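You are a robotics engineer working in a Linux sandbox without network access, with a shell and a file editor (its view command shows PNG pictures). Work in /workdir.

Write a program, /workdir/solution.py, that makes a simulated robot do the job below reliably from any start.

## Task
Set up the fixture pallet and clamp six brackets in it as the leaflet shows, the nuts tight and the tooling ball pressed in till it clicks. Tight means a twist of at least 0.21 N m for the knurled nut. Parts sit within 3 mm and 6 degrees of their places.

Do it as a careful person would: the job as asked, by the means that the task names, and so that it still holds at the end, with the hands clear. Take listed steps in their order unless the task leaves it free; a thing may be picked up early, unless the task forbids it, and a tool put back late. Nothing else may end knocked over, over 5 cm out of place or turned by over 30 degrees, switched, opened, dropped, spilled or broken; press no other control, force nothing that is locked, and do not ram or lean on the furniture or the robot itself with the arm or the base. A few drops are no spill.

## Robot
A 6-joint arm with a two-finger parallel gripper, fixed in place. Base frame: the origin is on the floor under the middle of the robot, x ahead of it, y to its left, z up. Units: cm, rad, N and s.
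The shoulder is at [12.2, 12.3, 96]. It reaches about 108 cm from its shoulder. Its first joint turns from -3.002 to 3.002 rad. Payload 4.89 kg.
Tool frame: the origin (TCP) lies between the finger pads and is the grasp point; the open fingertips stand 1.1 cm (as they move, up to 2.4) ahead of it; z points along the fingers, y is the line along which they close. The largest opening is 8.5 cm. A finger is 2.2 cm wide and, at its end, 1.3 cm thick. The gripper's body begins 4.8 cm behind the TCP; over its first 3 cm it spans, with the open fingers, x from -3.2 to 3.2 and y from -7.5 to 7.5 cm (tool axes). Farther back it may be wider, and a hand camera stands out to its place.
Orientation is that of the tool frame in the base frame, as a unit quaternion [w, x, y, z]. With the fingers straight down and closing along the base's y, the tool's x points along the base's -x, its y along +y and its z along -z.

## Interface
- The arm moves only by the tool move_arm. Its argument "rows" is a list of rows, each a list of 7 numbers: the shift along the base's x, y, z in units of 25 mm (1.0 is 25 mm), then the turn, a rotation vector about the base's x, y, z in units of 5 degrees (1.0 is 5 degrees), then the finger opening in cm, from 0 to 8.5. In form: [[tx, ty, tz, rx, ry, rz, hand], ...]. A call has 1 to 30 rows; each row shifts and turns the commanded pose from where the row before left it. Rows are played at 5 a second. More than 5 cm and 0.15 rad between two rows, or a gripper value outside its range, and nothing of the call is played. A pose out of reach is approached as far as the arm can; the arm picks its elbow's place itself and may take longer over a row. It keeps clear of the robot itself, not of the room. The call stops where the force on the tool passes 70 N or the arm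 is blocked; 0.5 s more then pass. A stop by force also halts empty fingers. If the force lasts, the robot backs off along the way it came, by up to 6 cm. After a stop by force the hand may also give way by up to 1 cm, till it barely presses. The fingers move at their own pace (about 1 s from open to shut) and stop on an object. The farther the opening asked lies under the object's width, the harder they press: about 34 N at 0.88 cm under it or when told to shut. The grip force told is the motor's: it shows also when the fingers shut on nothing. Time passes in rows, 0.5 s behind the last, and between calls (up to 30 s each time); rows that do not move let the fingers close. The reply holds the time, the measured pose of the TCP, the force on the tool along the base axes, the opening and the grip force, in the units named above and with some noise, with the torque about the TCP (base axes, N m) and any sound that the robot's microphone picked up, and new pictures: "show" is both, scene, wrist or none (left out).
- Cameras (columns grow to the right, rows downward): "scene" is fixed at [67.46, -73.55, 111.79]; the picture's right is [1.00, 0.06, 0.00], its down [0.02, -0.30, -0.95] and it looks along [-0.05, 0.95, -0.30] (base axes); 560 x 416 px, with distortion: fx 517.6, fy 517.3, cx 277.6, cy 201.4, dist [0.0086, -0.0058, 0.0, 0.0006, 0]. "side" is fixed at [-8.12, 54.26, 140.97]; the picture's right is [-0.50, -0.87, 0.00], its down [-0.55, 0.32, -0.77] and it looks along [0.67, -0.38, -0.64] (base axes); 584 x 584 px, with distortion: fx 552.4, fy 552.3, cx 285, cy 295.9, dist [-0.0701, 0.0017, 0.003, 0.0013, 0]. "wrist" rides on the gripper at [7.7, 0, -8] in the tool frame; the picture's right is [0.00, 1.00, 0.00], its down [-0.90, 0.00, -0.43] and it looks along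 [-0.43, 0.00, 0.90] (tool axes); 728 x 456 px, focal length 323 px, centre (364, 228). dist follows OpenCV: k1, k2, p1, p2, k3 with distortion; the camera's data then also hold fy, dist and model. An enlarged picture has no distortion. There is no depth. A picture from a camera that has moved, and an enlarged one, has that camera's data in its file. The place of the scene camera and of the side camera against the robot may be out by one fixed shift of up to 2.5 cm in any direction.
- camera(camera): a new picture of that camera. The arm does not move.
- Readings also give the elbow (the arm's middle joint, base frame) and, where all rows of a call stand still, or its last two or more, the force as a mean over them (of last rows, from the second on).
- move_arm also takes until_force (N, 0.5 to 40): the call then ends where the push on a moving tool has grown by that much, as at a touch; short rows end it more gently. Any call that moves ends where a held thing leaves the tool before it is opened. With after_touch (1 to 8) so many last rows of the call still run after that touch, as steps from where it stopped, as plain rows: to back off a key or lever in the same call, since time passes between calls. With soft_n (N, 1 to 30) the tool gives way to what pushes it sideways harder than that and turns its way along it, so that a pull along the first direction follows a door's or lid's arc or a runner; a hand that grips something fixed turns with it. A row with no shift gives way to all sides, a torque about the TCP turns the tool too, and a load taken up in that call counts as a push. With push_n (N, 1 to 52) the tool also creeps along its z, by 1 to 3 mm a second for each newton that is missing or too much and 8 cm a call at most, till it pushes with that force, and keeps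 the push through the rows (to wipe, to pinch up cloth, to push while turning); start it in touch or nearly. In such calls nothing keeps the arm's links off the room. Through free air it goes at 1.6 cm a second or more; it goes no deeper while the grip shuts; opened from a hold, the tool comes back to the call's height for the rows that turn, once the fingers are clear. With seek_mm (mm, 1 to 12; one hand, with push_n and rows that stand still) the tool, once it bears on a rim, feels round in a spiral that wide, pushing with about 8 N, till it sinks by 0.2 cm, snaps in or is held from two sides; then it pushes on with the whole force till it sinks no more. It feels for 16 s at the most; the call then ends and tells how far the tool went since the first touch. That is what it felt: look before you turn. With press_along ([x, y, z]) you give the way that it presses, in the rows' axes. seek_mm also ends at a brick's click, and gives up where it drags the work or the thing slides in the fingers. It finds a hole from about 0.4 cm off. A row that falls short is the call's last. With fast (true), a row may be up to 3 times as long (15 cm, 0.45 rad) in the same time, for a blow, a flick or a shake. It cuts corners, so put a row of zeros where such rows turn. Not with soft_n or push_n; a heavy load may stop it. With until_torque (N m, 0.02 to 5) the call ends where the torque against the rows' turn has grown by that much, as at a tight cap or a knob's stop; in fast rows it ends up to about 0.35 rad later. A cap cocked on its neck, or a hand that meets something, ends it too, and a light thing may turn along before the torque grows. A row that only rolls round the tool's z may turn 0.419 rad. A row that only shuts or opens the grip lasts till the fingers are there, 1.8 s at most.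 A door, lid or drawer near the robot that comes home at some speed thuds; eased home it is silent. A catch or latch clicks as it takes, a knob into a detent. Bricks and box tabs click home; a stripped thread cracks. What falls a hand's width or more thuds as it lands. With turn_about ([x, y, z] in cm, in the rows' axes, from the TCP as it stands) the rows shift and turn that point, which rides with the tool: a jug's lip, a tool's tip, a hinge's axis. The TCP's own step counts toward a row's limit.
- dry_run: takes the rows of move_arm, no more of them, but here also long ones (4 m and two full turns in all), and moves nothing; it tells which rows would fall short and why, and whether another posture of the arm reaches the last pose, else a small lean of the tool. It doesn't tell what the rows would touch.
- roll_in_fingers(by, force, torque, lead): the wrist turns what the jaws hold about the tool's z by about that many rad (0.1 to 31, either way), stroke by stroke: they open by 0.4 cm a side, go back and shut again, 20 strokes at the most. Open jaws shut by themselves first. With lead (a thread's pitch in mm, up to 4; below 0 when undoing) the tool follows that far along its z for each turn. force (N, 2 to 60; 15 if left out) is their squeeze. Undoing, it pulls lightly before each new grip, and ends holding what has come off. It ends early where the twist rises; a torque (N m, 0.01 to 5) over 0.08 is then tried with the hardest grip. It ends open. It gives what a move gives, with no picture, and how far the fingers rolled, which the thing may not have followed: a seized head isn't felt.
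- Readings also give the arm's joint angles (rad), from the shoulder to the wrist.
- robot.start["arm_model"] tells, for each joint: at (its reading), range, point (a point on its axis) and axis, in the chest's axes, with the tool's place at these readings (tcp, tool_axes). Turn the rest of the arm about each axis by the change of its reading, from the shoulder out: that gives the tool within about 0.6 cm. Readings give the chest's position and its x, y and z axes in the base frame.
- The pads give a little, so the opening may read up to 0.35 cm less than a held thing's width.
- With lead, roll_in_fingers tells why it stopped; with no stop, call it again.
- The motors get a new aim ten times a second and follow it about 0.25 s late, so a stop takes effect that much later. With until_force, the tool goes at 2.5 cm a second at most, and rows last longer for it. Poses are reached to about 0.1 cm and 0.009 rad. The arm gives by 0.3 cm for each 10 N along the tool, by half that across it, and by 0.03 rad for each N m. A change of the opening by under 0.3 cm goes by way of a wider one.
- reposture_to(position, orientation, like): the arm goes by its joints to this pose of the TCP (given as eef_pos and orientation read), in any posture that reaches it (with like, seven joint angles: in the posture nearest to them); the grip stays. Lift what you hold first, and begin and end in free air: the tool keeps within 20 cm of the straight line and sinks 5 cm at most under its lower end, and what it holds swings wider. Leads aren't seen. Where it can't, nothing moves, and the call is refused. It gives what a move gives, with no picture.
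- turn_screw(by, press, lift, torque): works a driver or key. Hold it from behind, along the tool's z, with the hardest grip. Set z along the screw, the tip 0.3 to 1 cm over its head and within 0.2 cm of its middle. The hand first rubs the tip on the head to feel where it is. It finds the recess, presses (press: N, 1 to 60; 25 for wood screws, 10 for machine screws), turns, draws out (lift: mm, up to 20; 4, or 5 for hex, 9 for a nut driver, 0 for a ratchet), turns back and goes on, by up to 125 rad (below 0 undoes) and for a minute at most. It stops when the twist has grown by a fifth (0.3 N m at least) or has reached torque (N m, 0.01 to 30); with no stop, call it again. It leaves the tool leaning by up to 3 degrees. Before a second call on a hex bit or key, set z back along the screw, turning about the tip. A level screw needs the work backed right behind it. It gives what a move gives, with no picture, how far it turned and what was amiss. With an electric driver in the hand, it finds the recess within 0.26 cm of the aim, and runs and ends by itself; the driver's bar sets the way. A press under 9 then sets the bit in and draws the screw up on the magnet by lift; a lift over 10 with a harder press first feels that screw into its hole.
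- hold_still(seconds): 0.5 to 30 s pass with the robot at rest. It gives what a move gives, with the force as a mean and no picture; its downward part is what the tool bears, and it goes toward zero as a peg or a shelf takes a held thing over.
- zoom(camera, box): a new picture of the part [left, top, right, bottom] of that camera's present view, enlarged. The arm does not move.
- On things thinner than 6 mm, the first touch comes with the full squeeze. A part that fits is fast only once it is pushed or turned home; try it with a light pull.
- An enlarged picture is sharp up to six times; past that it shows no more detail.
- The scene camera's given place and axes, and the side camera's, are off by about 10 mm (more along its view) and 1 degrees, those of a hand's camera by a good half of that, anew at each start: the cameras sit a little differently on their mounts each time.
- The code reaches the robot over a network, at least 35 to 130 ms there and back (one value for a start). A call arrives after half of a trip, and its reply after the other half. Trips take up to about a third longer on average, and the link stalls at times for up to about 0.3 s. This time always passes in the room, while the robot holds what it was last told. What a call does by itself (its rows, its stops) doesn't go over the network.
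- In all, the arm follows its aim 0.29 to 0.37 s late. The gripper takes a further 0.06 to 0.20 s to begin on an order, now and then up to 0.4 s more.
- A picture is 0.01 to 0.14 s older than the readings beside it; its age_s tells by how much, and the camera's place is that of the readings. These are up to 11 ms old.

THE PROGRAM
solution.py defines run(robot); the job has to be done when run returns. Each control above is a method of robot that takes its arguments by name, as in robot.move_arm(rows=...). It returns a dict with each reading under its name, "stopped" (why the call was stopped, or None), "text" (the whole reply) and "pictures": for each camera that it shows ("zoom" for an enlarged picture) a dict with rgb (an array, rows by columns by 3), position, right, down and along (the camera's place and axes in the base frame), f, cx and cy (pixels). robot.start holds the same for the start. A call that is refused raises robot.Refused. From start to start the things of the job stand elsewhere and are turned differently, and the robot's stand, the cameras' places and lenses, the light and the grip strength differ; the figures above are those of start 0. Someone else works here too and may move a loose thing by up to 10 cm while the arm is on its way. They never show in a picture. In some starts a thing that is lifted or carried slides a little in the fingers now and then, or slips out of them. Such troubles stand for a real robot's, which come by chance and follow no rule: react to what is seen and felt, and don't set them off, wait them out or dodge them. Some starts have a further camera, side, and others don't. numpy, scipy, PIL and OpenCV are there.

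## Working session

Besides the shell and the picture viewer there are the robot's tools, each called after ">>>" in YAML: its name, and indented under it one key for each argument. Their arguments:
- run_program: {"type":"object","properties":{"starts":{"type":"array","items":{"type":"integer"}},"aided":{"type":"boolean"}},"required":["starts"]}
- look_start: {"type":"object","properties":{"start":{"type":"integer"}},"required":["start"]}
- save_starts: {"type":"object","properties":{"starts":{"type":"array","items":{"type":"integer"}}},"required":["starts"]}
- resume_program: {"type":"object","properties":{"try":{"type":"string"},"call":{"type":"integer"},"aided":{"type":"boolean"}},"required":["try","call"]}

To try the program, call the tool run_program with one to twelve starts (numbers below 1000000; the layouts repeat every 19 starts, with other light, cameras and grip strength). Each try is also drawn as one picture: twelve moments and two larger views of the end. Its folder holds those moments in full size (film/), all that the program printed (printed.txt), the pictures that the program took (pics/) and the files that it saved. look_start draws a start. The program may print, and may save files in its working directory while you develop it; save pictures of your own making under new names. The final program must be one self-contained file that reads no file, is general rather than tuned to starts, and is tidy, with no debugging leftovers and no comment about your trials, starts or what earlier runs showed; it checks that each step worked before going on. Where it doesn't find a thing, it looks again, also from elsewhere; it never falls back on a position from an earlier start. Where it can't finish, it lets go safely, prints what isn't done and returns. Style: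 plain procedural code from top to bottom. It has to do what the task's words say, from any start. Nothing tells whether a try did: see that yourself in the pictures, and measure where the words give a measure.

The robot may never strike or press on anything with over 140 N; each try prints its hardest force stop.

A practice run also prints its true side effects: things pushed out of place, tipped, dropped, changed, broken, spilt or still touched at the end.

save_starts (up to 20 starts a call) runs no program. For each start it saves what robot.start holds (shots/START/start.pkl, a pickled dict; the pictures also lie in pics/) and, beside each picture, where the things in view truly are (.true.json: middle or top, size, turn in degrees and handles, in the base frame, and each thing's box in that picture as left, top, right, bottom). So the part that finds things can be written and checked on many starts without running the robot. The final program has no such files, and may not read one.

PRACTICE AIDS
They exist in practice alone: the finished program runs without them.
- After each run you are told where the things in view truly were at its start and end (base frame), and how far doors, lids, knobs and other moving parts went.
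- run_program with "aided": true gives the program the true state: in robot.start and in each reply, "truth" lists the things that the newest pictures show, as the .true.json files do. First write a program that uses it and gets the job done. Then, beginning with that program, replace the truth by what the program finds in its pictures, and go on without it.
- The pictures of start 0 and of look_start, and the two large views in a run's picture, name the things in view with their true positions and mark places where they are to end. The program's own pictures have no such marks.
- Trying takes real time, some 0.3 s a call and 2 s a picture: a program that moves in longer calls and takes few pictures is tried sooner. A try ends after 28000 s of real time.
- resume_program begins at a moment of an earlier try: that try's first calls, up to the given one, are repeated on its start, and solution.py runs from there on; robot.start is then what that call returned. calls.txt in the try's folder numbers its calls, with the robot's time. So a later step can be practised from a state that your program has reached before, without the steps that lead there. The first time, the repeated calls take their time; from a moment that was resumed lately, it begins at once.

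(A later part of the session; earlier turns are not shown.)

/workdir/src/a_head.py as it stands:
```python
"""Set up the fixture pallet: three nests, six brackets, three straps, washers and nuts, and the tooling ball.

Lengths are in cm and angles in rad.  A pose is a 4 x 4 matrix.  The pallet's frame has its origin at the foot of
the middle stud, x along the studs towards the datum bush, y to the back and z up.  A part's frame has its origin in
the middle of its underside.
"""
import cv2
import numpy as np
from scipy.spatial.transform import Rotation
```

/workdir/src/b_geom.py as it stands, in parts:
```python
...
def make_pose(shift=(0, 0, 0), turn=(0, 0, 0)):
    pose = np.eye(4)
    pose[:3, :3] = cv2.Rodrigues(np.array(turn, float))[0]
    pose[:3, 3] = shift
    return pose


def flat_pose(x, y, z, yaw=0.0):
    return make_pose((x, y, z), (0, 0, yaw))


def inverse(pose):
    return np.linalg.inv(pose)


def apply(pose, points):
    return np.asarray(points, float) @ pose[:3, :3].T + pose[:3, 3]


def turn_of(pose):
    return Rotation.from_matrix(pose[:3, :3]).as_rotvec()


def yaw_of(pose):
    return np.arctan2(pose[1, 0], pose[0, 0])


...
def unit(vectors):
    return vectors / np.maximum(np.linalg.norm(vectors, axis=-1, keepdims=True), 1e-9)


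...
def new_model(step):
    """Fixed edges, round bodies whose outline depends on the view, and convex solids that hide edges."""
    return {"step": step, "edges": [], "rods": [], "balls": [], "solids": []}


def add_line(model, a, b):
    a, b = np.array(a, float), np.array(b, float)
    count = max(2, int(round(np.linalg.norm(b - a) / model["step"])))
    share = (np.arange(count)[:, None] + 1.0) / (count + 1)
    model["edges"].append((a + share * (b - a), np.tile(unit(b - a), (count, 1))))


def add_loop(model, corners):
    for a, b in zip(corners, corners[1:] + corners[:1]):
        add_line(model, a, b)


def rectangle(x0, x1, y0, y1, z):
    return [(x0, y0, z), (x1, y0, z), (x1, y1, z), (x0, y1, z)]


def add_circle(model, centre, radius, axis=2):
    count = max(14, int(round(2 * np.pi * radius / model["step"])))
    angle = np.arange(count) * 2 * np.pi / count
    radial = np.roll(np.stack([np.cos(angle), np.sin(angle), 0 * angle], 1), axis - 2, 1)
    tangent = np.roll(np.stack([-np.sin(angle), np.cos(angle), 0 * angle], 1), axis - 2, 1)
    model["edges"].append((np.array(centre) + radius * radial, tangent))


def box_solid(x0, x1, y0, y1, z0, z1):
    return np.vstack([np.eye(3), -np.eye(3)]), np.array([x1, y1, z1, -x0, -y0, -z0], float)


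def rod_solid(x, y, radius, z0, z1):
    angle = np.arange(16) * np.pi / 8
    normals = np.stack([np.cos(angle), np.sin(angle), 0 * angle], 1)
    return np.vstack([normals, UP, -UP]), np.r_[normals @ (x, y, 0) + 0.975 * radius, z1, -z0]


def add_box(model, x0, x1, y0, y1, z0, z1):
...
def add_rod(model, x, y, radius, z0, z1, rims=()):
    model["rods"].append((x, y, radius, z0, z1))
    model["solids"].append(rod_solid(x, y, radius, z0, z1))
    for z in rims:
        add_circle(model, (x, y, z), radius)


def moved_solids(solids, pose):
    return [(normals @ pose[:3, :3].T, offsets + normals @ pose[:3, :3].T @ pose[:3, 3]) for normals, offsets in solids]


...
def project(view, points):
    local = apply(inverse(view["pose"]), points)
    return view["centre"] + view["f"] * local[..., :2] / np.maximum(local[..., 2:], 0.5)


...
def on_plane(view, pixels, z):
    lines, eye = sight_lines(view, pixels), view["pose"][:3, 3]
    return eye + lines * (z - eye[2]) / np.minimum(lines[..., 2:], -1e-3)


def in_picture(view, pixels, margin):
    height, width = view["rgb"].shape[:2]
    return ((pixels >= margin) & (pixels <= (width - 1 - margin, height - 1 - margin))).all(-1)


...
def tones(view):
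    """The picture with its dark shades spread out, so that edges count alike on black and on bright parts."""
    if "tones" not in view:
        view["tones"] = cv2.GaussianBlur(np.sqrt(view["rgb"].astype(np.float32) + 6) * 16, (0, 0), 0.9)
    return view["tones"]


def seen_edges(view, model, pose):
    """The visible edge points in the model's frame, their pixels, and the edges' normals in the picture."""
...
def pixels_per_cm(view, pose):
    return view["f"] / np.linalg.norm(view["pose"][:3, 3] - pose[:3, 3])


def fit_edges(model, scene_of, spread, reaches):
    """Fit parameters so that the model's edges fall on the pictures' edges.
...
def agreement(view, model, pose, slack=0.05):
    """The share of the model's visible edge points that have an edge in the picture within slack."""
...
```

View /workdir/tmp/a.png

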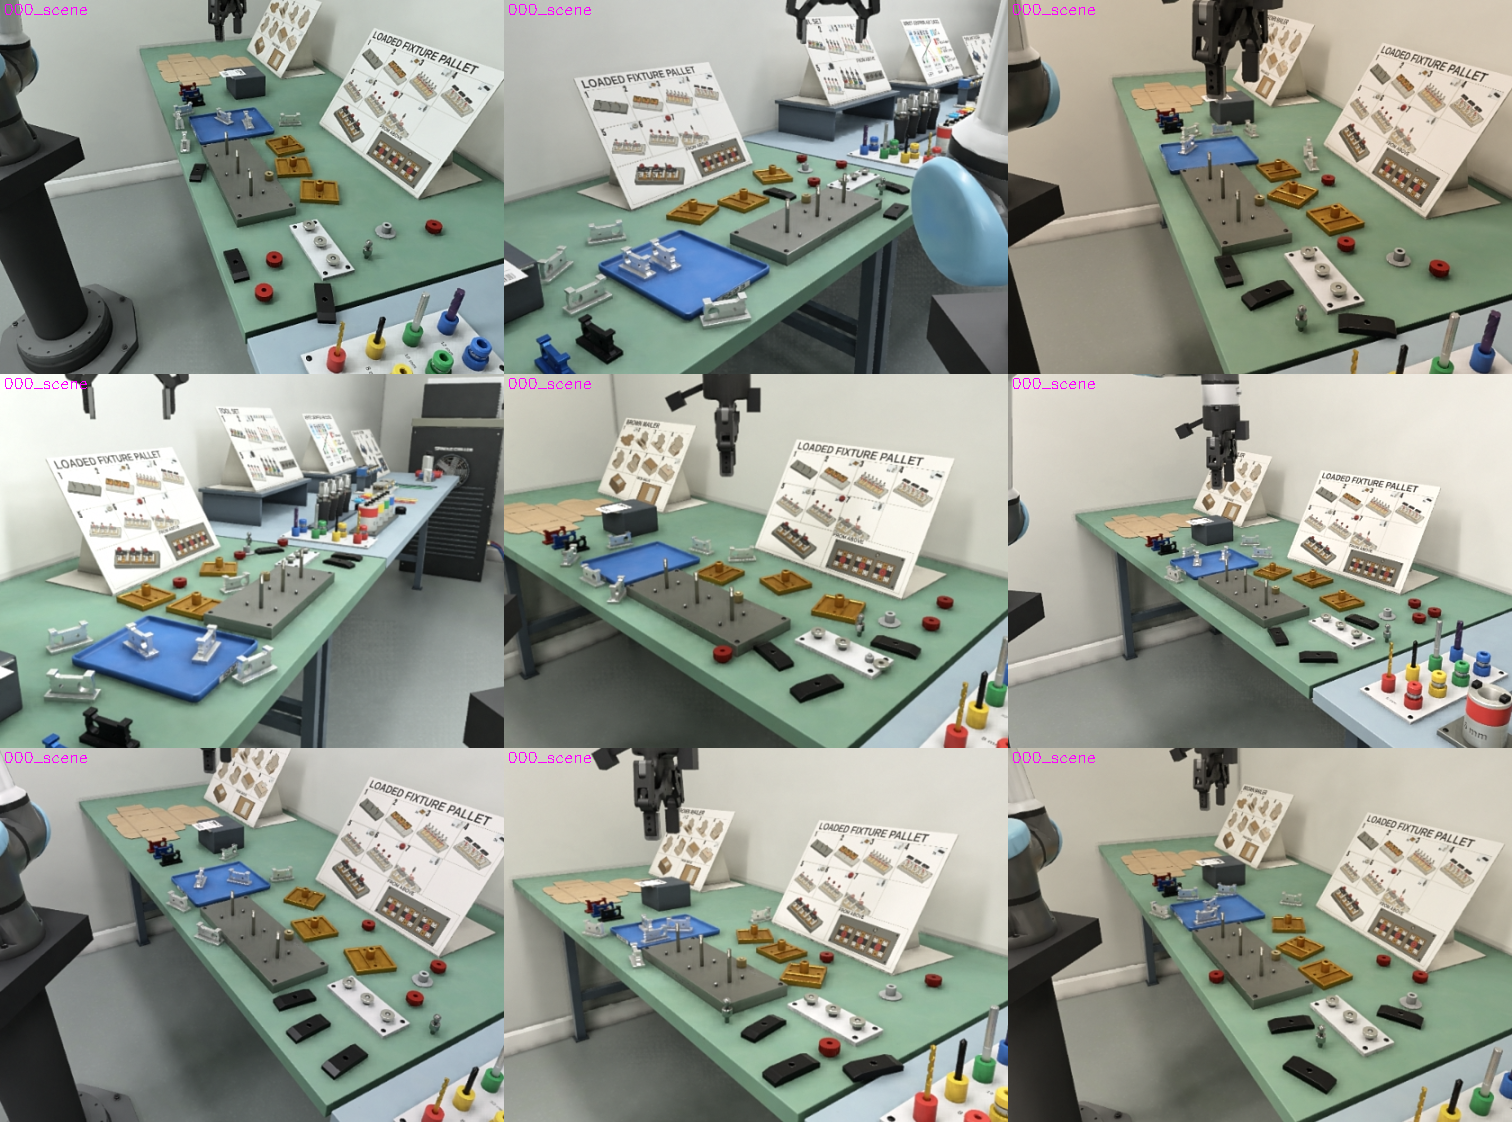

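```bash
cd /workdir
cat >> src/b_geom.py <<'EOF'
def edge_field(view, shrink):
    """Edge directions as double-angle vectors, at 1 / shrink of the picture's size."""
    if ("field", shrink) not in view:
        small = cv2.resize(tones(view), None, fx=1 / shrink, fy=1 / shrink, interpolation=cv2.INTER_AREA)
        gx, gy = cv2.Sobel(small, -1, 1, 0) / 8, cv2.Sobel(small, -1, 0, 1) / 8
        xx, yy, xy = (gx * gx).sum(2), (gy * gy).sum(2), (gx * gy).sum(2)
        field = np.dstack([xx - yy, 2 * xy]) / (xx + yy + 40)[..., None]
        view["field", shrink] = cv2.copyMakeBorder(field, 1, 1, 1, 1, cv2.BORDER_CONSTANT, value=0)
    return view["field", shrink]


def search(view, model, pose, radius, turns, step):
    """Slide the model by up to radius and turn it about the vertical; gives the best (score, pose)."""
    shrink = max(1, int(round(step * pixels_per_cm(view, pose))))
    field = edge_field(view, shrink)
    ticks = np.arange(-np.ceil(radius / step), np.ceil(radius / step) + 1) * step
    shifts = np.array([(x, y) for x in ticks for y in ticks if np.hypot(x, y) <= radius + step / 2])
    middle = flat_pose(*apply(pose, model["middle"]))
    best = (-1.0, pose)
    for turn in turns:
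        turned = middle @ flat_pose(0, 0, 0, turn) @ inverse(middle) @ pose
        points, pixels, normals = seen_edges(view, model, turned)
        if len(points) < 12:
            continue
        some = slice(None, None, 1 + len(points) // 220)
        world, pixels, normals = apply(turned, points[some]), pixels[some], normals[some]
        slopes = np.stack([project(view, world + 0.1 * axis) - pixels for axis in np.eye(3)[:2]]) / 0.1
        spots = ((pixels + np.tensordot(shifts, slopes, 1) + 0.5) / shrink + 1).astype(int)
        found = field[spots[..., 1].clip(0, field.shape[0] - 1), spots[..., 0].clip(0, field.shape[1] - 1)]
        wanted = np.stack([normals[:, 0] ** 2 - normals[:, 1] ** 2, 2 * normals[:, 0] * normals[:, 1]], 1)
        scores = np.einsum("spk,pk->s", found, wanted) / len(world)
        if scores.max() > best[0]:
            best = (float(scores.max()), flat_pose(*shifts[scores.argmax()], 0) @ turned)
    return best


def shifted(pose, values):
    """The pose moved by values[:3] and turned about its own origin by values[3:], in the outer frame's axes."""
    turn = (0, 0, values[3]) if len(values) == 4 else values[3:]
    return flat_pose(*(pose[:3, 3] + values[:3])) @ make_pose(turn=turn) @ flat_pose(*-pose[:3, 3]) @ pose


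def refine(views, model, pose, spread, reaches):
    """The pose that fits best; spread is how far it may shift (3 values) and turn (1 or 3 values)."""
    return shifted(pose, fit_edges(model, lambda v: [(view, shifted(pose, v)) for view in views], spread, reaches))


EOF
cat > src/c_models.py <<'EOF'
# ---------------------------------------------------------------- the parts, as made

BENCH_HEIGHT = 74.0     # only a first guess: the pallet's measured height replaces it
PALLET = (-16.4, 16.4, -5.22, 7.62, -2.2, 0.0)
STUDS = (-9.6, 0.0, 9.6)
STUD_TOP = 6.3
BUSH = (4.8, 6.0, 1.6)


def pallet_model():
    model = new_model(0.3)
    add_loop(model, rectangle(*PALLET[:4], 0))
    model["solids"].append(box_solid(*PALLET))
    for x in STUDS:
        add_rod(model, x, 0, 0.378, 0, STUD_TOP - 0.1, [0])
        add_circle(model, (x, 0, STUD_TOP), 0.275)
        for y in (-2.8, 2.8):
            add_rod(model, x, y, 0.29, 0, 0.5, [0])
    add_rod(model, *BUSH[:2], 1.0, 0, BUSH[2], [0, BUSH[2]])
    add_circle(model, BUSH, 0.5)
    for x in (-15.6, 15.6):
        for y in (-4.4, 6.8):
            add_circle(model, (x, y, 0.02), 0.435)
    return dict(model, middle=np.array([0, 1.2, 0]))


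def nest_model():
    model = new_model(0.2)
    add_box(model, -4.19, 4.19, -3.88, 3.88, 0, 1.2)
    add_rod(model, 0, 0, 0.9, 1.2, 3.35, [1.2, 3.35])
    add_circle(model, (0, 0, 3.4), 0.45)
    for side in (-1, 1):
        add_circle(model, (0, 2.8 * side, 1.2), 0.32)
        add_loop(model, rectangle(1.04 * side, 3.76 * side, -3.46, 3.46, 1.2))
    return dict(model, middle=np.array([0, 0, 1.2]))


def bracket_bores(model):
    for x in (-0.4, 0.4):
        add_circle(model, (x, 1.7, 1.9), 0.8, 0)
        add_circle(model, (x, -1.2, 1.8), 0.3, 0)
    return model


def bracket_model():
    """The big bore is at the +y end."""
    model = new_model(0.15)
    add_box(model, -1.195, 1.195, -3.29, 3.29, 0, 0.7)
    add_box(model, -0.685, 0.685, 1.9, 2.89, 3.28, 3.6)
    add_box(model, -0.685, 0.685, -2.89, -1.9, 3.28, 3.6)
    model["solids"].append(box_solid(-0.4, 0.4, -2.8, 2.8, 0.7, 3.0))
    for x in (-0.4, 0.4):
        add_line(model, (x, -1.6, 3.0), (x, 1.6, 3.0))
        add_line(model, (x, -2.8, 0.7), (x, 2.8, 0.7))
    return dict(model, middle=np.array([0, 0, 1.6]))


def strap_model():
    model = new_model(0.15)
    add_loop(model, rectangle(-3.79, 3.79, -1.38, 1.38, 0))
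    add_loop(model, rectangle(-2.6, 2.6, -1.38, 1.38, 1.2))
    add_circle(model, (0, 0, 1.2), 0.5)
    for end in (-1, 1):
        add_line(model, (3.79 * end, -1.38, 0.8), (3.79 * end, 1.38, 0.8))
        for y in (-1.38, 1.38):
            add_line(model, (3.79 * end, y, 0.8), (2.6 * end, y, 1.2))
            add_line(model, (3.79 * end, y, 0), (3.79 * end, y, 0.8))
    normals, offsets = box_solid(-3.79, 3.79, -1.38, 1.38, 0, 1.2)
    ramps = unit(np.array([[0.4, 0, 1.19], [-0.4, 0, 1.19]]))
    model["solids"].append((np.vstack([normals, ramps]), np.r_[offsets, [ramps[0] @ (2.6, 0, 1.2)] * 2]))
    return dict(model, middle=np.array([0, 0, 0.6]))


def washer_model():
    model = new_model(0.1)
    add_rod(model, 0, 0, 1.2, 0.03, 0.57, [0.03, 0.57])
    add_circle(model, (0, 0, 0.6), 0.445)
    return dict(model, middle=np.array([0, 0, 0.3]))


def nut_model():
    model = new_model(0.1)
    add_rod(model, 0, 0, 1.47, 0.6, 1.8, [0.6, 1.8])
    add_rod(model, 0, 0, 0.9, 0, 0.6, [0])
    add_circle(model, (0, 0, 1.8), 0.425)
    return dict(model, middle=np.array([0, 0, 1.2]))


def ball_model():
    model = new_model(0.1)
    add_rod(model, 0, 0, 0.395, 0, 1.35, [0])
    add_rod(model, 0, 0, 0.795, 1.35, 2.57, [1.35, 2.57])
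    add_rod(model, 0, 0, 0.3, 2.57, 3.2)
    model["balls"].append((np.array([0, 0, 3.68]), 0.628))
    model["solids"].append(rod_solid(0, 0, 0.5, 3.25, 4.15))
    return dict(model, middle=np.array([0, 0, 2.3]))


MODELS = {"pallet": pallet_model(), "nest": nest_model(), "bracket": bracket_model(), "strap": strap_model(),
          "washer": washer_model(), "nut": nut_model(), "ball": ball_model()}


EOF
cat > src/d_arm.py <<'EOF'
# ---------------------------------------------------------------- the arm and the hand

OPEN = 8.5
CAMERA_PITCH = np.radians(25.5)
CAMERA_MOUNT = make_pose((7.7, 0, -8), (0, -CAMERA_PITCH, 0)) @ flat_pose(0, 0, 0, np.pi / 2)


def finger_reach(gap):
    """How far the fingertips stand ahead of the TCP: they swing on 5.7 cm links."""
    return 2.4 - 5.715 + np.sqrt(5.715 ** 2 - (gap / 2 - 0.62) ** 2)


def hand_solids(gap):
    """Boxes round the fingers, in the tool frame."""
    tip, solids = finger_reach(gap), []
    for side in (-1, 1):
        for half, inner, outer, z0, z1 in ((1.17, -0.04, 0.85, tip - 4, tip + 0.06), (0.85, 0.6, 1.6, tip - 4, tip - 0.1),
                                           (2.0, 0.2, 4.0, tip - 7, tip - 3.4)):
            y0, y1 = sorted((side * (gap / 2 + inner), side * (gap / 2 + outer)))
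            solids.append(box_solid(-half, half, y0, y1, z0, z1))
    return solids


def tool_pose(position, heading, lean=0.0):
    """Fingers down, with the hand camera facing along heading; lean swings the fingers that way."""
    return flat_pose(*position, heading) @ make_pose(turn=(0, np.pi - lean, 0))


def raised(pose, height):
    return flat_pose(0, 0, height) @ pose


def arm_lengths(arm):
    points, axes = np.array(arm["point"]), np.array(arm["axis"])
    flat = points - np.outer((points - points[0]) @ axes[1], axes[1])
    return {"axis": points[0], "offset": (points[6] - points[0]) @ axes[1],
            "limbs": np.linalg.norm(flat[3] - flat[1]) + np.linalg.norm(flat[4] - flat[3]),
            "wrist": np.linalg.norm(np.cross(flat[6] - flat[4], axes[6])),
            "hand": (np.array(arm["tcp"]) - points[5]) @ axes[6], "roll": arm["range"][6][1]}


def posture(cell, pose):
    """For a tool pose: the length that the arm has to spare, and the angle of its last joint."""
    arm = cell["arm"]
    centre = pose[:3, 3] - arm["hand"] * pose[:3, 2] - arm["axis"] - cell["chest"]
    bearing = np.arctan2(centre[1], centre[0]) - np.arcsin(min(1.0, arm["offset"] / np.hypot(*centre[:2])))
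    across = np.array([-np.sin(bearing), np.cos(bearing), 0])
    outward = unit(np.cross(pose[:3, 2], across))
    spare = arm["limbs"] - np.linalg.norm(centre - arm["offset"] * across - arm["wrist"] * outward)
    return spare, np.arctan2(outward @ pose[:3, 1], -outward @ pose[:3, 0])


def reachable(cell, pose, spare=1.0):
    length, roll = posture(cell, pose)
    return length > spare and abs(roll) < cell["arm"]["roll"] - 0.1


def bearing_of(cell, point):
    """The direction from the arm's axis to a point."""
    away = np.asarray(point[:2]) - (cell["arm"]["axis"] + cell["chest"])[:2]
    return np.arctan2(away[1], away[0])


def note(cell, reply):
    """Keep a reply's readings."""
    w, x, y, z = reply["orientation"]
    cell["tool"] = make_pose(reply["eef_pos"], Rotation.from_quat([x, y, z, w]).as_rotvec())
    cell["reply"], cell["gap"] = reply, reply["finger_gap"]
    return reply


def rows_between(cell, start, goal, stride):
    """Poses from start to goal; the hand rolls the way round that its last joint allows."""
    first, last = posture(cell, start)[1], posture(cell, goal)[1]
    roll = last - first
    swing = turn_of(goal @ flat_pose(0, 0, 0, roll) @ inverse(start))
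    if abs(roll) < 0.5:
        roll, swing = 0.0, turn_of(goal @ inverse(start))
    shift = goal[:3, 3] - start[:3, 3]
    count = int(max(1, np.ceil(np.linalg.norm(shift) / stride), np.ceil((abs(roll) + np.linalg.norm(swing)) / 0.14)))
    poses = []
    for share in np.arange(1, count + 1) / count:
        pose = make_pose(turn=share * swing) @ start @ flat_pose(0, 0, 0, -share * roll)
        pose[:3, 3] = start[:3, 3] + share * shift
        poses.append(pose)
    return poses


def move(cell, goals, opening=None, stride=4.0, rest=0, **options):
    """Move the tool through the goal poses; gives the reason if the move was stopped."""
    if opening is not None:
        cell["opening"] = float(np.clip(opening, 0, OPEN))
    poses = [cell["aim"]]
    for goal in goals:
        poses += rows_between(cell, poses[-1], goal, stride)
    poses += poses[-1:] * rest
    for first in range(0, len(poses) - 1, 30):
        part = poses[first:first + 31]
        rows = [[*((b[:3, 3] - a[:3, 3]) / 2.5).tolist(), *(np.degrees(turn_of(b @ inverse(a))) / 5).tolist(),
                 cell["opening"]] for a, b in zip(part, part[1:])]
        reply = note(cell, cell["robot"].move_arm(rows=rows, show="none", **options))
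        cell["aim"] = part[-1]
        if reply["stopped"] or "push_n" in options or "soft_n" in options:
            cell["aim"] = cell["tool"]
        if reply["stopped"]:
            return reply["stopped"]
    return None


# ---------------------------------------------------------------- the hand camera

def make_view(cell, picture, on_hand=True):
    axes = Rotation.from_matrix(np.array([picture["right"], picture["down"], picture["along"]]).T)
    told = make_pose(picture["position"], axes.as_rotvec())
    view = {"rgb": np.ascontiguousarray(picture["rgb"]), "f": picture["f"], "pose": told, "screens": [],
            "centre": np.array([picture["cx"], picture["cy"]]) - 0.5}
    if on_hand:
        view["tool"] = flat_pose(*cell["offset"]) @ told @ inverse(CAMERA_MOUNT)
        view["pose"] = view["tool"] @ cell["mount"]
        view["screens"] = moved_solids(hand_solids(cell["gap"]), view["tool"])
    return view


def wide_view(cell):
    return make_view(cell, cell["robot"].camera(camera="wrist")["pictures"]["wrist"])


def close_view(cell, point, radius):
    """An enlarged picture that shows radius round a point."""
    lens = dict(cell["lens"], pose=cell["tool"] @ cell["mount"])
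    height, width = lens["rgb"].shape[:2]
    half = np.clip(radius * pixels_per_cm(lens, flat_pose(*point)), height / 12, height / 2) * np.array([width / height, 1])
    middle = np.clip(project(lens, point), half, (width, height) - half)
    box = [int(round(edge)) for edge in (*(middle - half), *(middle + half))]
    return make_view(cell, cell["robot"].zoom(camera="wrist", box=box)["pictures"]["zoom"])


def looking_at(point, distance, heading, lean):
    """The tool pose that puts a point in the middle of the hand camera's picture."""
    pose = tool_pose((0, 0, 0), heading, lean)
    pose[:3, 3] = np.asarray(point) - apply(pose @ CAMERA_MOUNT, (0, 0, distance))
    return pose


def open_cell(robot):
    """The state that all steps share."""
    start = robot.start
    cell = {"robot": robot, "arm": arm_lengths(start["arm_model"]), "chest": np.array(start["chest position"]),
            "mount": CAMERA_MOUNT, "offset": np.zeros(3), "opening": OPEN}
    note(cell, start)
    cell["aim"] = cell["tool"]
    cell["offset"] = cell["tool"][:3, 3] - make_view(cell, start["pictures"]["wrist"])["tool"][:3, 3]
    cell["lens"] = make_view(cell, start["pictures"]["wrist"])
    return cell


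EOF
cat > src/e_pallet.py <<'EOF'
# ---------------------------------------------------------------- colours

def colours(view):
    """Masks of the picture's colours."""
    if "colours" not in view:
        rgb = cv2.GaussianBlur(view["rgb"].astype(np.float32), (0, 0), 0.7)
        red, green, blue = (rgb[..., k] + 8 for k in range(3))
        top = rgb.max(2) + 8
        masks = {"green": (green - (red + blue) / 2 > 0.11 * green) & (green > 1.06 * red) & (green > 1.01 * blue),
                 "blue": (blue - red > 0.33 * blue) & (blue > 1.1 * green) & (top > 45),
                 "red": (red - green > 0.42 * red) & (green - blue < 0.2 * red) & (top > 35),
                 "orange": (red - blue > 0.48 * red) & (green - blue >= 0.2 * red) & (red > green) & (top > 45)}
        masks["grey"] = ~(masks["green"] | masks["blue"] | masks["red"] | masks["orange"])
        view["colours"] = masks
    return view["colours"]


def mask_at(view, mask, points):
    """A mask's values at points in the room; False outside the picture."""
    pixels = project(view, points)
    spots = np.rint(pixels).astype(int)
    return in_picture(view, pixels, 0) & mask[spots[..., 1].clip(0, mask.shape[0] - 1),
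                                              spots[..., 0].clip(0, mask.shape[1] - 1)]


def disc(radius):
    return cv2.getStructuringElement(cv2.MORPH_ELLIPSE, (2 * radius + 1, 2 * radius + 1))


# ---------------------------------------------------------------- finding the pallet and calibrating the camera

def spot_pallet(cell, view):
    """The pallet's pose in a picture taken from high above, or None."""
    eye, scale = view["pose"][:3, 3], 3
    ticks = np.arange(-70 * scale, 70 * scale) / scale
    ground = np.stack([*np.meshgrid(eye[0] + ticks, eye[1] + ticks), np.full((len(ticks),) * 2, BENCH_HEIGHT + 2.2)], -1)
    grey = mask_at(view, colours(view)["grey"], ground).astype(np.uint8)
    best = (0.6, None)
    for width in (2, 4):
        plates = cv2.morphologyEx(cv2.medianBlur(grey, 7), cv2.MORPH_OPEN, disc(width * scale))
        for contour in cv2.findContours(plates, cv2.RETR_EXTERNAL, cv2.CHAIN_APPROX_SIMPLE)[0]:
            (u, v), sides, angle = cv2.minAreaRect(contour)
            if not (26 < max(sides) / scale < 44 and 10 < min(sides) / scale < 19):
                continue
            middle = ground[int(v), int(u)]
            yaw = np.radians(angle if sides[0] > sides[1] else angle + 90)
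            if np.sin(bearing_of(cell, middle) - yaw) < 0:
                yaw += np.pi
            for size in (1.0, (PALLET[3] - PALLET[2]) * scale / min(sides)):
                pose = flat_pose(*(eye + size * (middle - eye)), yaw) @ flat_pose(*-MODELS["pallet"]["middle"])
                pose = search(view, MODELS["pallet"], pose, 4, np.radians(np.arange(-8, 9, 2)), 0.3)[1]
                pose = refine([view], MODELS["pallet"], pose, (2, 2, 3, 0.05), (1.2, 0.8, 0.6, 0.4, 0.3))
                best = max(best, (agreement(view, MODELS["pallet"], pose, 0.2), pose), key=lambda item: item[0])
    return best[1]


def find_pallet(cell):
    """Look down where the scene camera shows the orange nests, then all along the space in front of the robot."""
    scene = make_view(cell, cell["robot"].start["pictures"]["scene"], on_hand=False)
    rows, columns = np.nonzero(cv2.erode(colours(scene)["orange"].astype(np.uint8), disc(1)))
    places = [cell["tool"][:2, 3]] + [62 * np.array([np.cos(a), np.sin(a)]) for a in (0.4, 0.0, 0.8, -0.4, 1.2, -0.8)]
    if len(rows) > 30:
        places.insert(0, np.median(on_plane(scene, np.stack([columns, rows], 1), BENCH_HEIGHT + 1.2), 0)[:2])
    for place in places:
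        place = place * np.clip(np.hypot(*place) - 8, 48, 66) / np.hypot(*place)
        move(cell, [looking_at((*place, BENCH_HEIGHT), 52, bearing_of(cell, place), -CAMERA_PITCH)], OPEN, rest=1)
        pose = spot_pallet(cell, wide_view(cell))
        if pose is not None:
            return pose
    return None


def calibrate(cell, pallet):
    """Fit the pallet's pose and the hand camera's true mount to pictures from several sides; True if they agree."""
    model, views, marks, gaps = MODELS["pallet"], [], [], []
    corners = np.array(rectangle(-10, 10, -4, 6, 0) + [(x, 0, STUD_TOP) for x in STUDS])
    for x, distance, heading, lean, radius in ((0, 36, 0, -0.6, 12), (0, 30, 0, 0.35, 11), (4.8, 22, 1.3, 0, 9),
                                               (4.8, 19, 0, 0, 7), (-1, 22, -1.4, 0, 9)):
        point = apply(pallet, (x, 1.2, 2))
        move(cell, [looking_at(point, distance, yaw_of(pallet) + np.pi / 2 + heading, lean)], rest=2)
        view = close_view(cell, point, radius)
        pose = search(view, model, pallet, 2.5, np.radians([-2, -1, 0, 1, 2]), 0.2)[1]
        pose = refine([view], model, pose, (1, 1, 2, 0.02, 0.02, 0.02), (0.8, 0.6, 0.4, 0.3, 0.2, 0.1))
        gaps.append(cell["tool"][:3, 3] - view["tool"][:3, 3])
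        if agreement(view, model, pose, 0.08) > 0.55:
            views.append(view)
            marks.append(project(view, apply(pose, corners)))
    if len(views) < 4:
        return False

    def scene_of(values):
        mount = cell["mount"] @ make_pose(values[4:7], values[7:])
        return [(dict(view, pose=view["tool"] @ mount), shifted(pallet, values[:4])) for view in views]

    def misses(values):
        return np.concatenate([(project(view, apply(pose, corners)) - mark).ravel()
                               for (view, pose), mark in zip(scene_of(values), marks)])

    rough = least_squares(misses, np.zeros(10), loss="soft_l1").x
    values = rough + fit_edges(model, lambda v: scene_of(rough + v), [1, 1, 1, 0.05, 1, 1, 1, 0.03, 0.03, 0.03],
                               (0.25, 0.15, 0.1, 0.07, 0.07))
    fits = [agreement(view, model, pose, 0.08) for view, pose in scene_of(values)]
    cell["pallet"] = flat_pose(*np.mean(gaps, 0)) @ shifted(pallet, values[:4])
    cell["offset"] = cell["offset"] + np.mean(gaps, 0)
    cell["mount"] = cell["mount"] @ make_pose(values[4:7], values[7:])
    cell["bench"] = cell["pallet"][2, 3] + PALLET[4]
    cell["fits"] = fits
    return np.median(fits) > 0.65


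EOF
sed -i 's/^from scipy.spatial.transform import Rotation/from scipy.optimize import least_squares\nfrom scipy.spatial.transform import Rotation/' src/a_head.py
cat > build.sh <<'EOF'
#!/bin/bash
# usage: build.sh [extra dev file]
cd /workdir; cat src/*.py $@ > solution.py; python3 -m py_compile solution.py && echo built
EOF
chmod +x build.sh
cat > dev_survey.py <<'EOF'

import pickle
def slim(v): return {k:v[k] for k in ('rgb','f','pose','screens','centre','tool') if k in v}
def run(robot):
    np.set_printoptions(precision=3,suppress=True,linewidth=150)
    cell=open_cell(robot)
    print('post',posture(cell,cell['tool']),robot.start['joint angles'][6],cell['arm'])
    P=find_pallet(cell); print('rough',P[:3,3],np.degrees(yaw_of(P)))
    ok=calibrate(cell,P); P=cell['pallet']
    d=inverse(CAMERA_MOUNT)@cell['mount']
    print(ok,np.round(cell['fits'],2),P[:3,3],np.degrees(yaw_of(P)),d[:3,3],turn_of(d),cell['offset'])
    print('post',posture(cell,cell['tool']),cell['reply']['joint angles'][6])
    V=[]
    h=yaw_of(P)+np.pi/2
    for x,y,z,lean in [(-33,2,33,-CAMERA_PITCH),(-33,8,36,0),(0,14,38,-0.2),(30,10,36,0),(30,2,33,-CAMERA_PITCH),(0,2,33,-CAMERA_PITCH)]:
        goal=looking_at(apply(P,(x,y,-2.2)),z,h,lean)
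        s=move(cell,[goal],OPEN,rest=2)
        print(s,posture(cell,goal),cell['tool'][:3,3]-goal[:3,3],turn_of(cell['tool']@inverse(goal)))
        V.append(slim(wide_view(cell)))
    pickle.dump(dict(cell={k:v for k,v in cell.items() if k not in('robot','reply','lens')},views=V),open('survey.pkl','wb'))
EOF
./build.sh dev_survey.py
```

```text
built
```

>>> run_program:
  starts: [0]

```text
start 0: the program ran to its end; ended at 52 s after 26 calls; force stops 0; side effects: none; picture: runs/006_start0/film.png
truly, at the start (base frame, cm): twin nest middle [58.6, 34.2, 75.7], turned 135.0 degrees; pallet bracket middle [29.7, 47.9, 75.8], turned 128.0 degrees; pallet bracket middle [33.3, 27.7, 76.2], turned 109.0 degrees; strap clamp middle [68.6, -12.5, 74.6], turned 57.0 degrees; thick washer middle [76.0, -0.3, 76.0], turned -45.0 degrees; twin nest middle [66.2, 21.0, 75.7], turned -26.0 degrees; pallet bracket middle [44.6, 31.9, 76.2], turned 158.0 degrees; pallet bracket middle [23.9, 40.2, 75.8], turned 111.0 degrees; strap clamp middle [86.5, -13.9, 74.6], turned -73.0 degrees; thick washer middle [79.6, -3.9, 76.0], turned -45.0 degrees; twin nest middle [80.3, 14.6, 75.7], turned 117.0 degrees; pallet bracket middle [48.2, 53.9, 75.8], turned 47.0 degrees; pallet bracket middle [50.1, 44.7, 75.8], turned 128.0 degrees; strap clamp middle [75.8, -18.5, 74.6], turned -165.0 degrees; thick washer middle [83.1, -7.4, 76.0], turned -45.0 degrees; knurled nut middle [59.4, -7.9, 74.9], turned 163.0 degrees
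truly, at the end (base frame, cm): twin nest middle [58.6, 34.2, 75.7], turned 135.0 degrees; pallet bracket middle [29.7, 47.9, 75.8], turned 128.0 degrees; pallet bracket middle [33.3, 27.7, 76.2], turned 109.0 degrees; strap clamp middle [68.6, -12.5, 74.6], turned 57.0 degrees; thick washer middle [76.0, -0.3, 76.0], turned -45.0 degrees; twin nest middle [66.2, 21.0, 75.7], turned -26.0 degrees; pallet bracket middle [44.6, 31.9, 76.2], turned 158.0 degrees; pallet bracket middle [23.9, 40.2, 75.8], turned 111.0 degrees; strap clamp middle [86.5, -13.9, 74.6], turned -73.0 degrees; thick washer middle [79.6, -3.9, 76.0], turned -45.0 degrees; twin nest middle [80.3, 14.6, 75.7], turned 117.0 degrees; pallet bracket middle [48.2, 53.9, 75.8], turned 47.0 degrees; pallet bracket middle [50.1, 44.7, 75.8], turned 128.0 degrees; strap clamp middle [75.8, -18.5, 74.6], turned -165.0 degrees; thick washer middle [83.1, -7.4, 76.0], turned -45.0 degrees; knurled nut middle [59.4, -7.9, 74.9], turned 163.0 degrees
post (np.float64(28.253760247399022), np.float64(-0.46602666345228366)) -0.466 {'axis': array([6., 0., 0.]), 'offset': np.float64(13.401712), 'limbs': np.float64(81.70005463956058), 'wrist': np.float64(10.007382842824097), 'hand': np.float64(24.203575999999995), 'roll': 3.05433}
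rough [55.4   11.276 77.233] -44.79004382767934
True [0.99 0.87 0.97 0.98 0.96] [54.664 10.132 76.207] -45.02472644716307 [-0.361 -0.456  1.093] [ 0.009 -0.013  0.004] [ 0.113 -0.037 -0.001]
post (np.float64(39.00220904871802), np.float64(0.619627002481777)) 0.62
None (np.float64(27.547944208413263), np.float64(-0.12095213262325111)) [-0.024  0.002 -0.061] [-0.004 -0.002 -0.004]
None (np.float64(41.547515719583615), np.float64(-0.18590013987359863)) [ 0.108 -0.039 -0.12 ] [ 0.    -0.    -0.005]
None (np.float64(21.290727256171742), np.float64(-0.6483632077708287)) [-0.13   0.099 -0.141] [-0.003 -0.004 -0.003]
None (np.float64(15.308783121408737), np.float64(-1.1047842778074348)) [-0.215 -0.196  0.06 ] [-0.     0.    -0.001]
None (np.float64(7.024730216977545), np.float64(-0.8996223225721129)) [-0.093 -0.151  0.109] [-0.003 -0.001 -0.001]
None (np.float64(22.875629195782572), np.float64(-0.6055821632292643)) [ 0.121 -0.063  0.179] [-0.003 -0.002 -0.002]
```

```bash
cd /workdir
sed -i "s/^def run(robot):/def run(robot):\n    import builtins; log=open('log.txt','w'); print=lambda *a: builtins.print(*a,file=log,flush=True)/" dev_survey.py; ./build.sh dev_survey.py
```

```text
built
```

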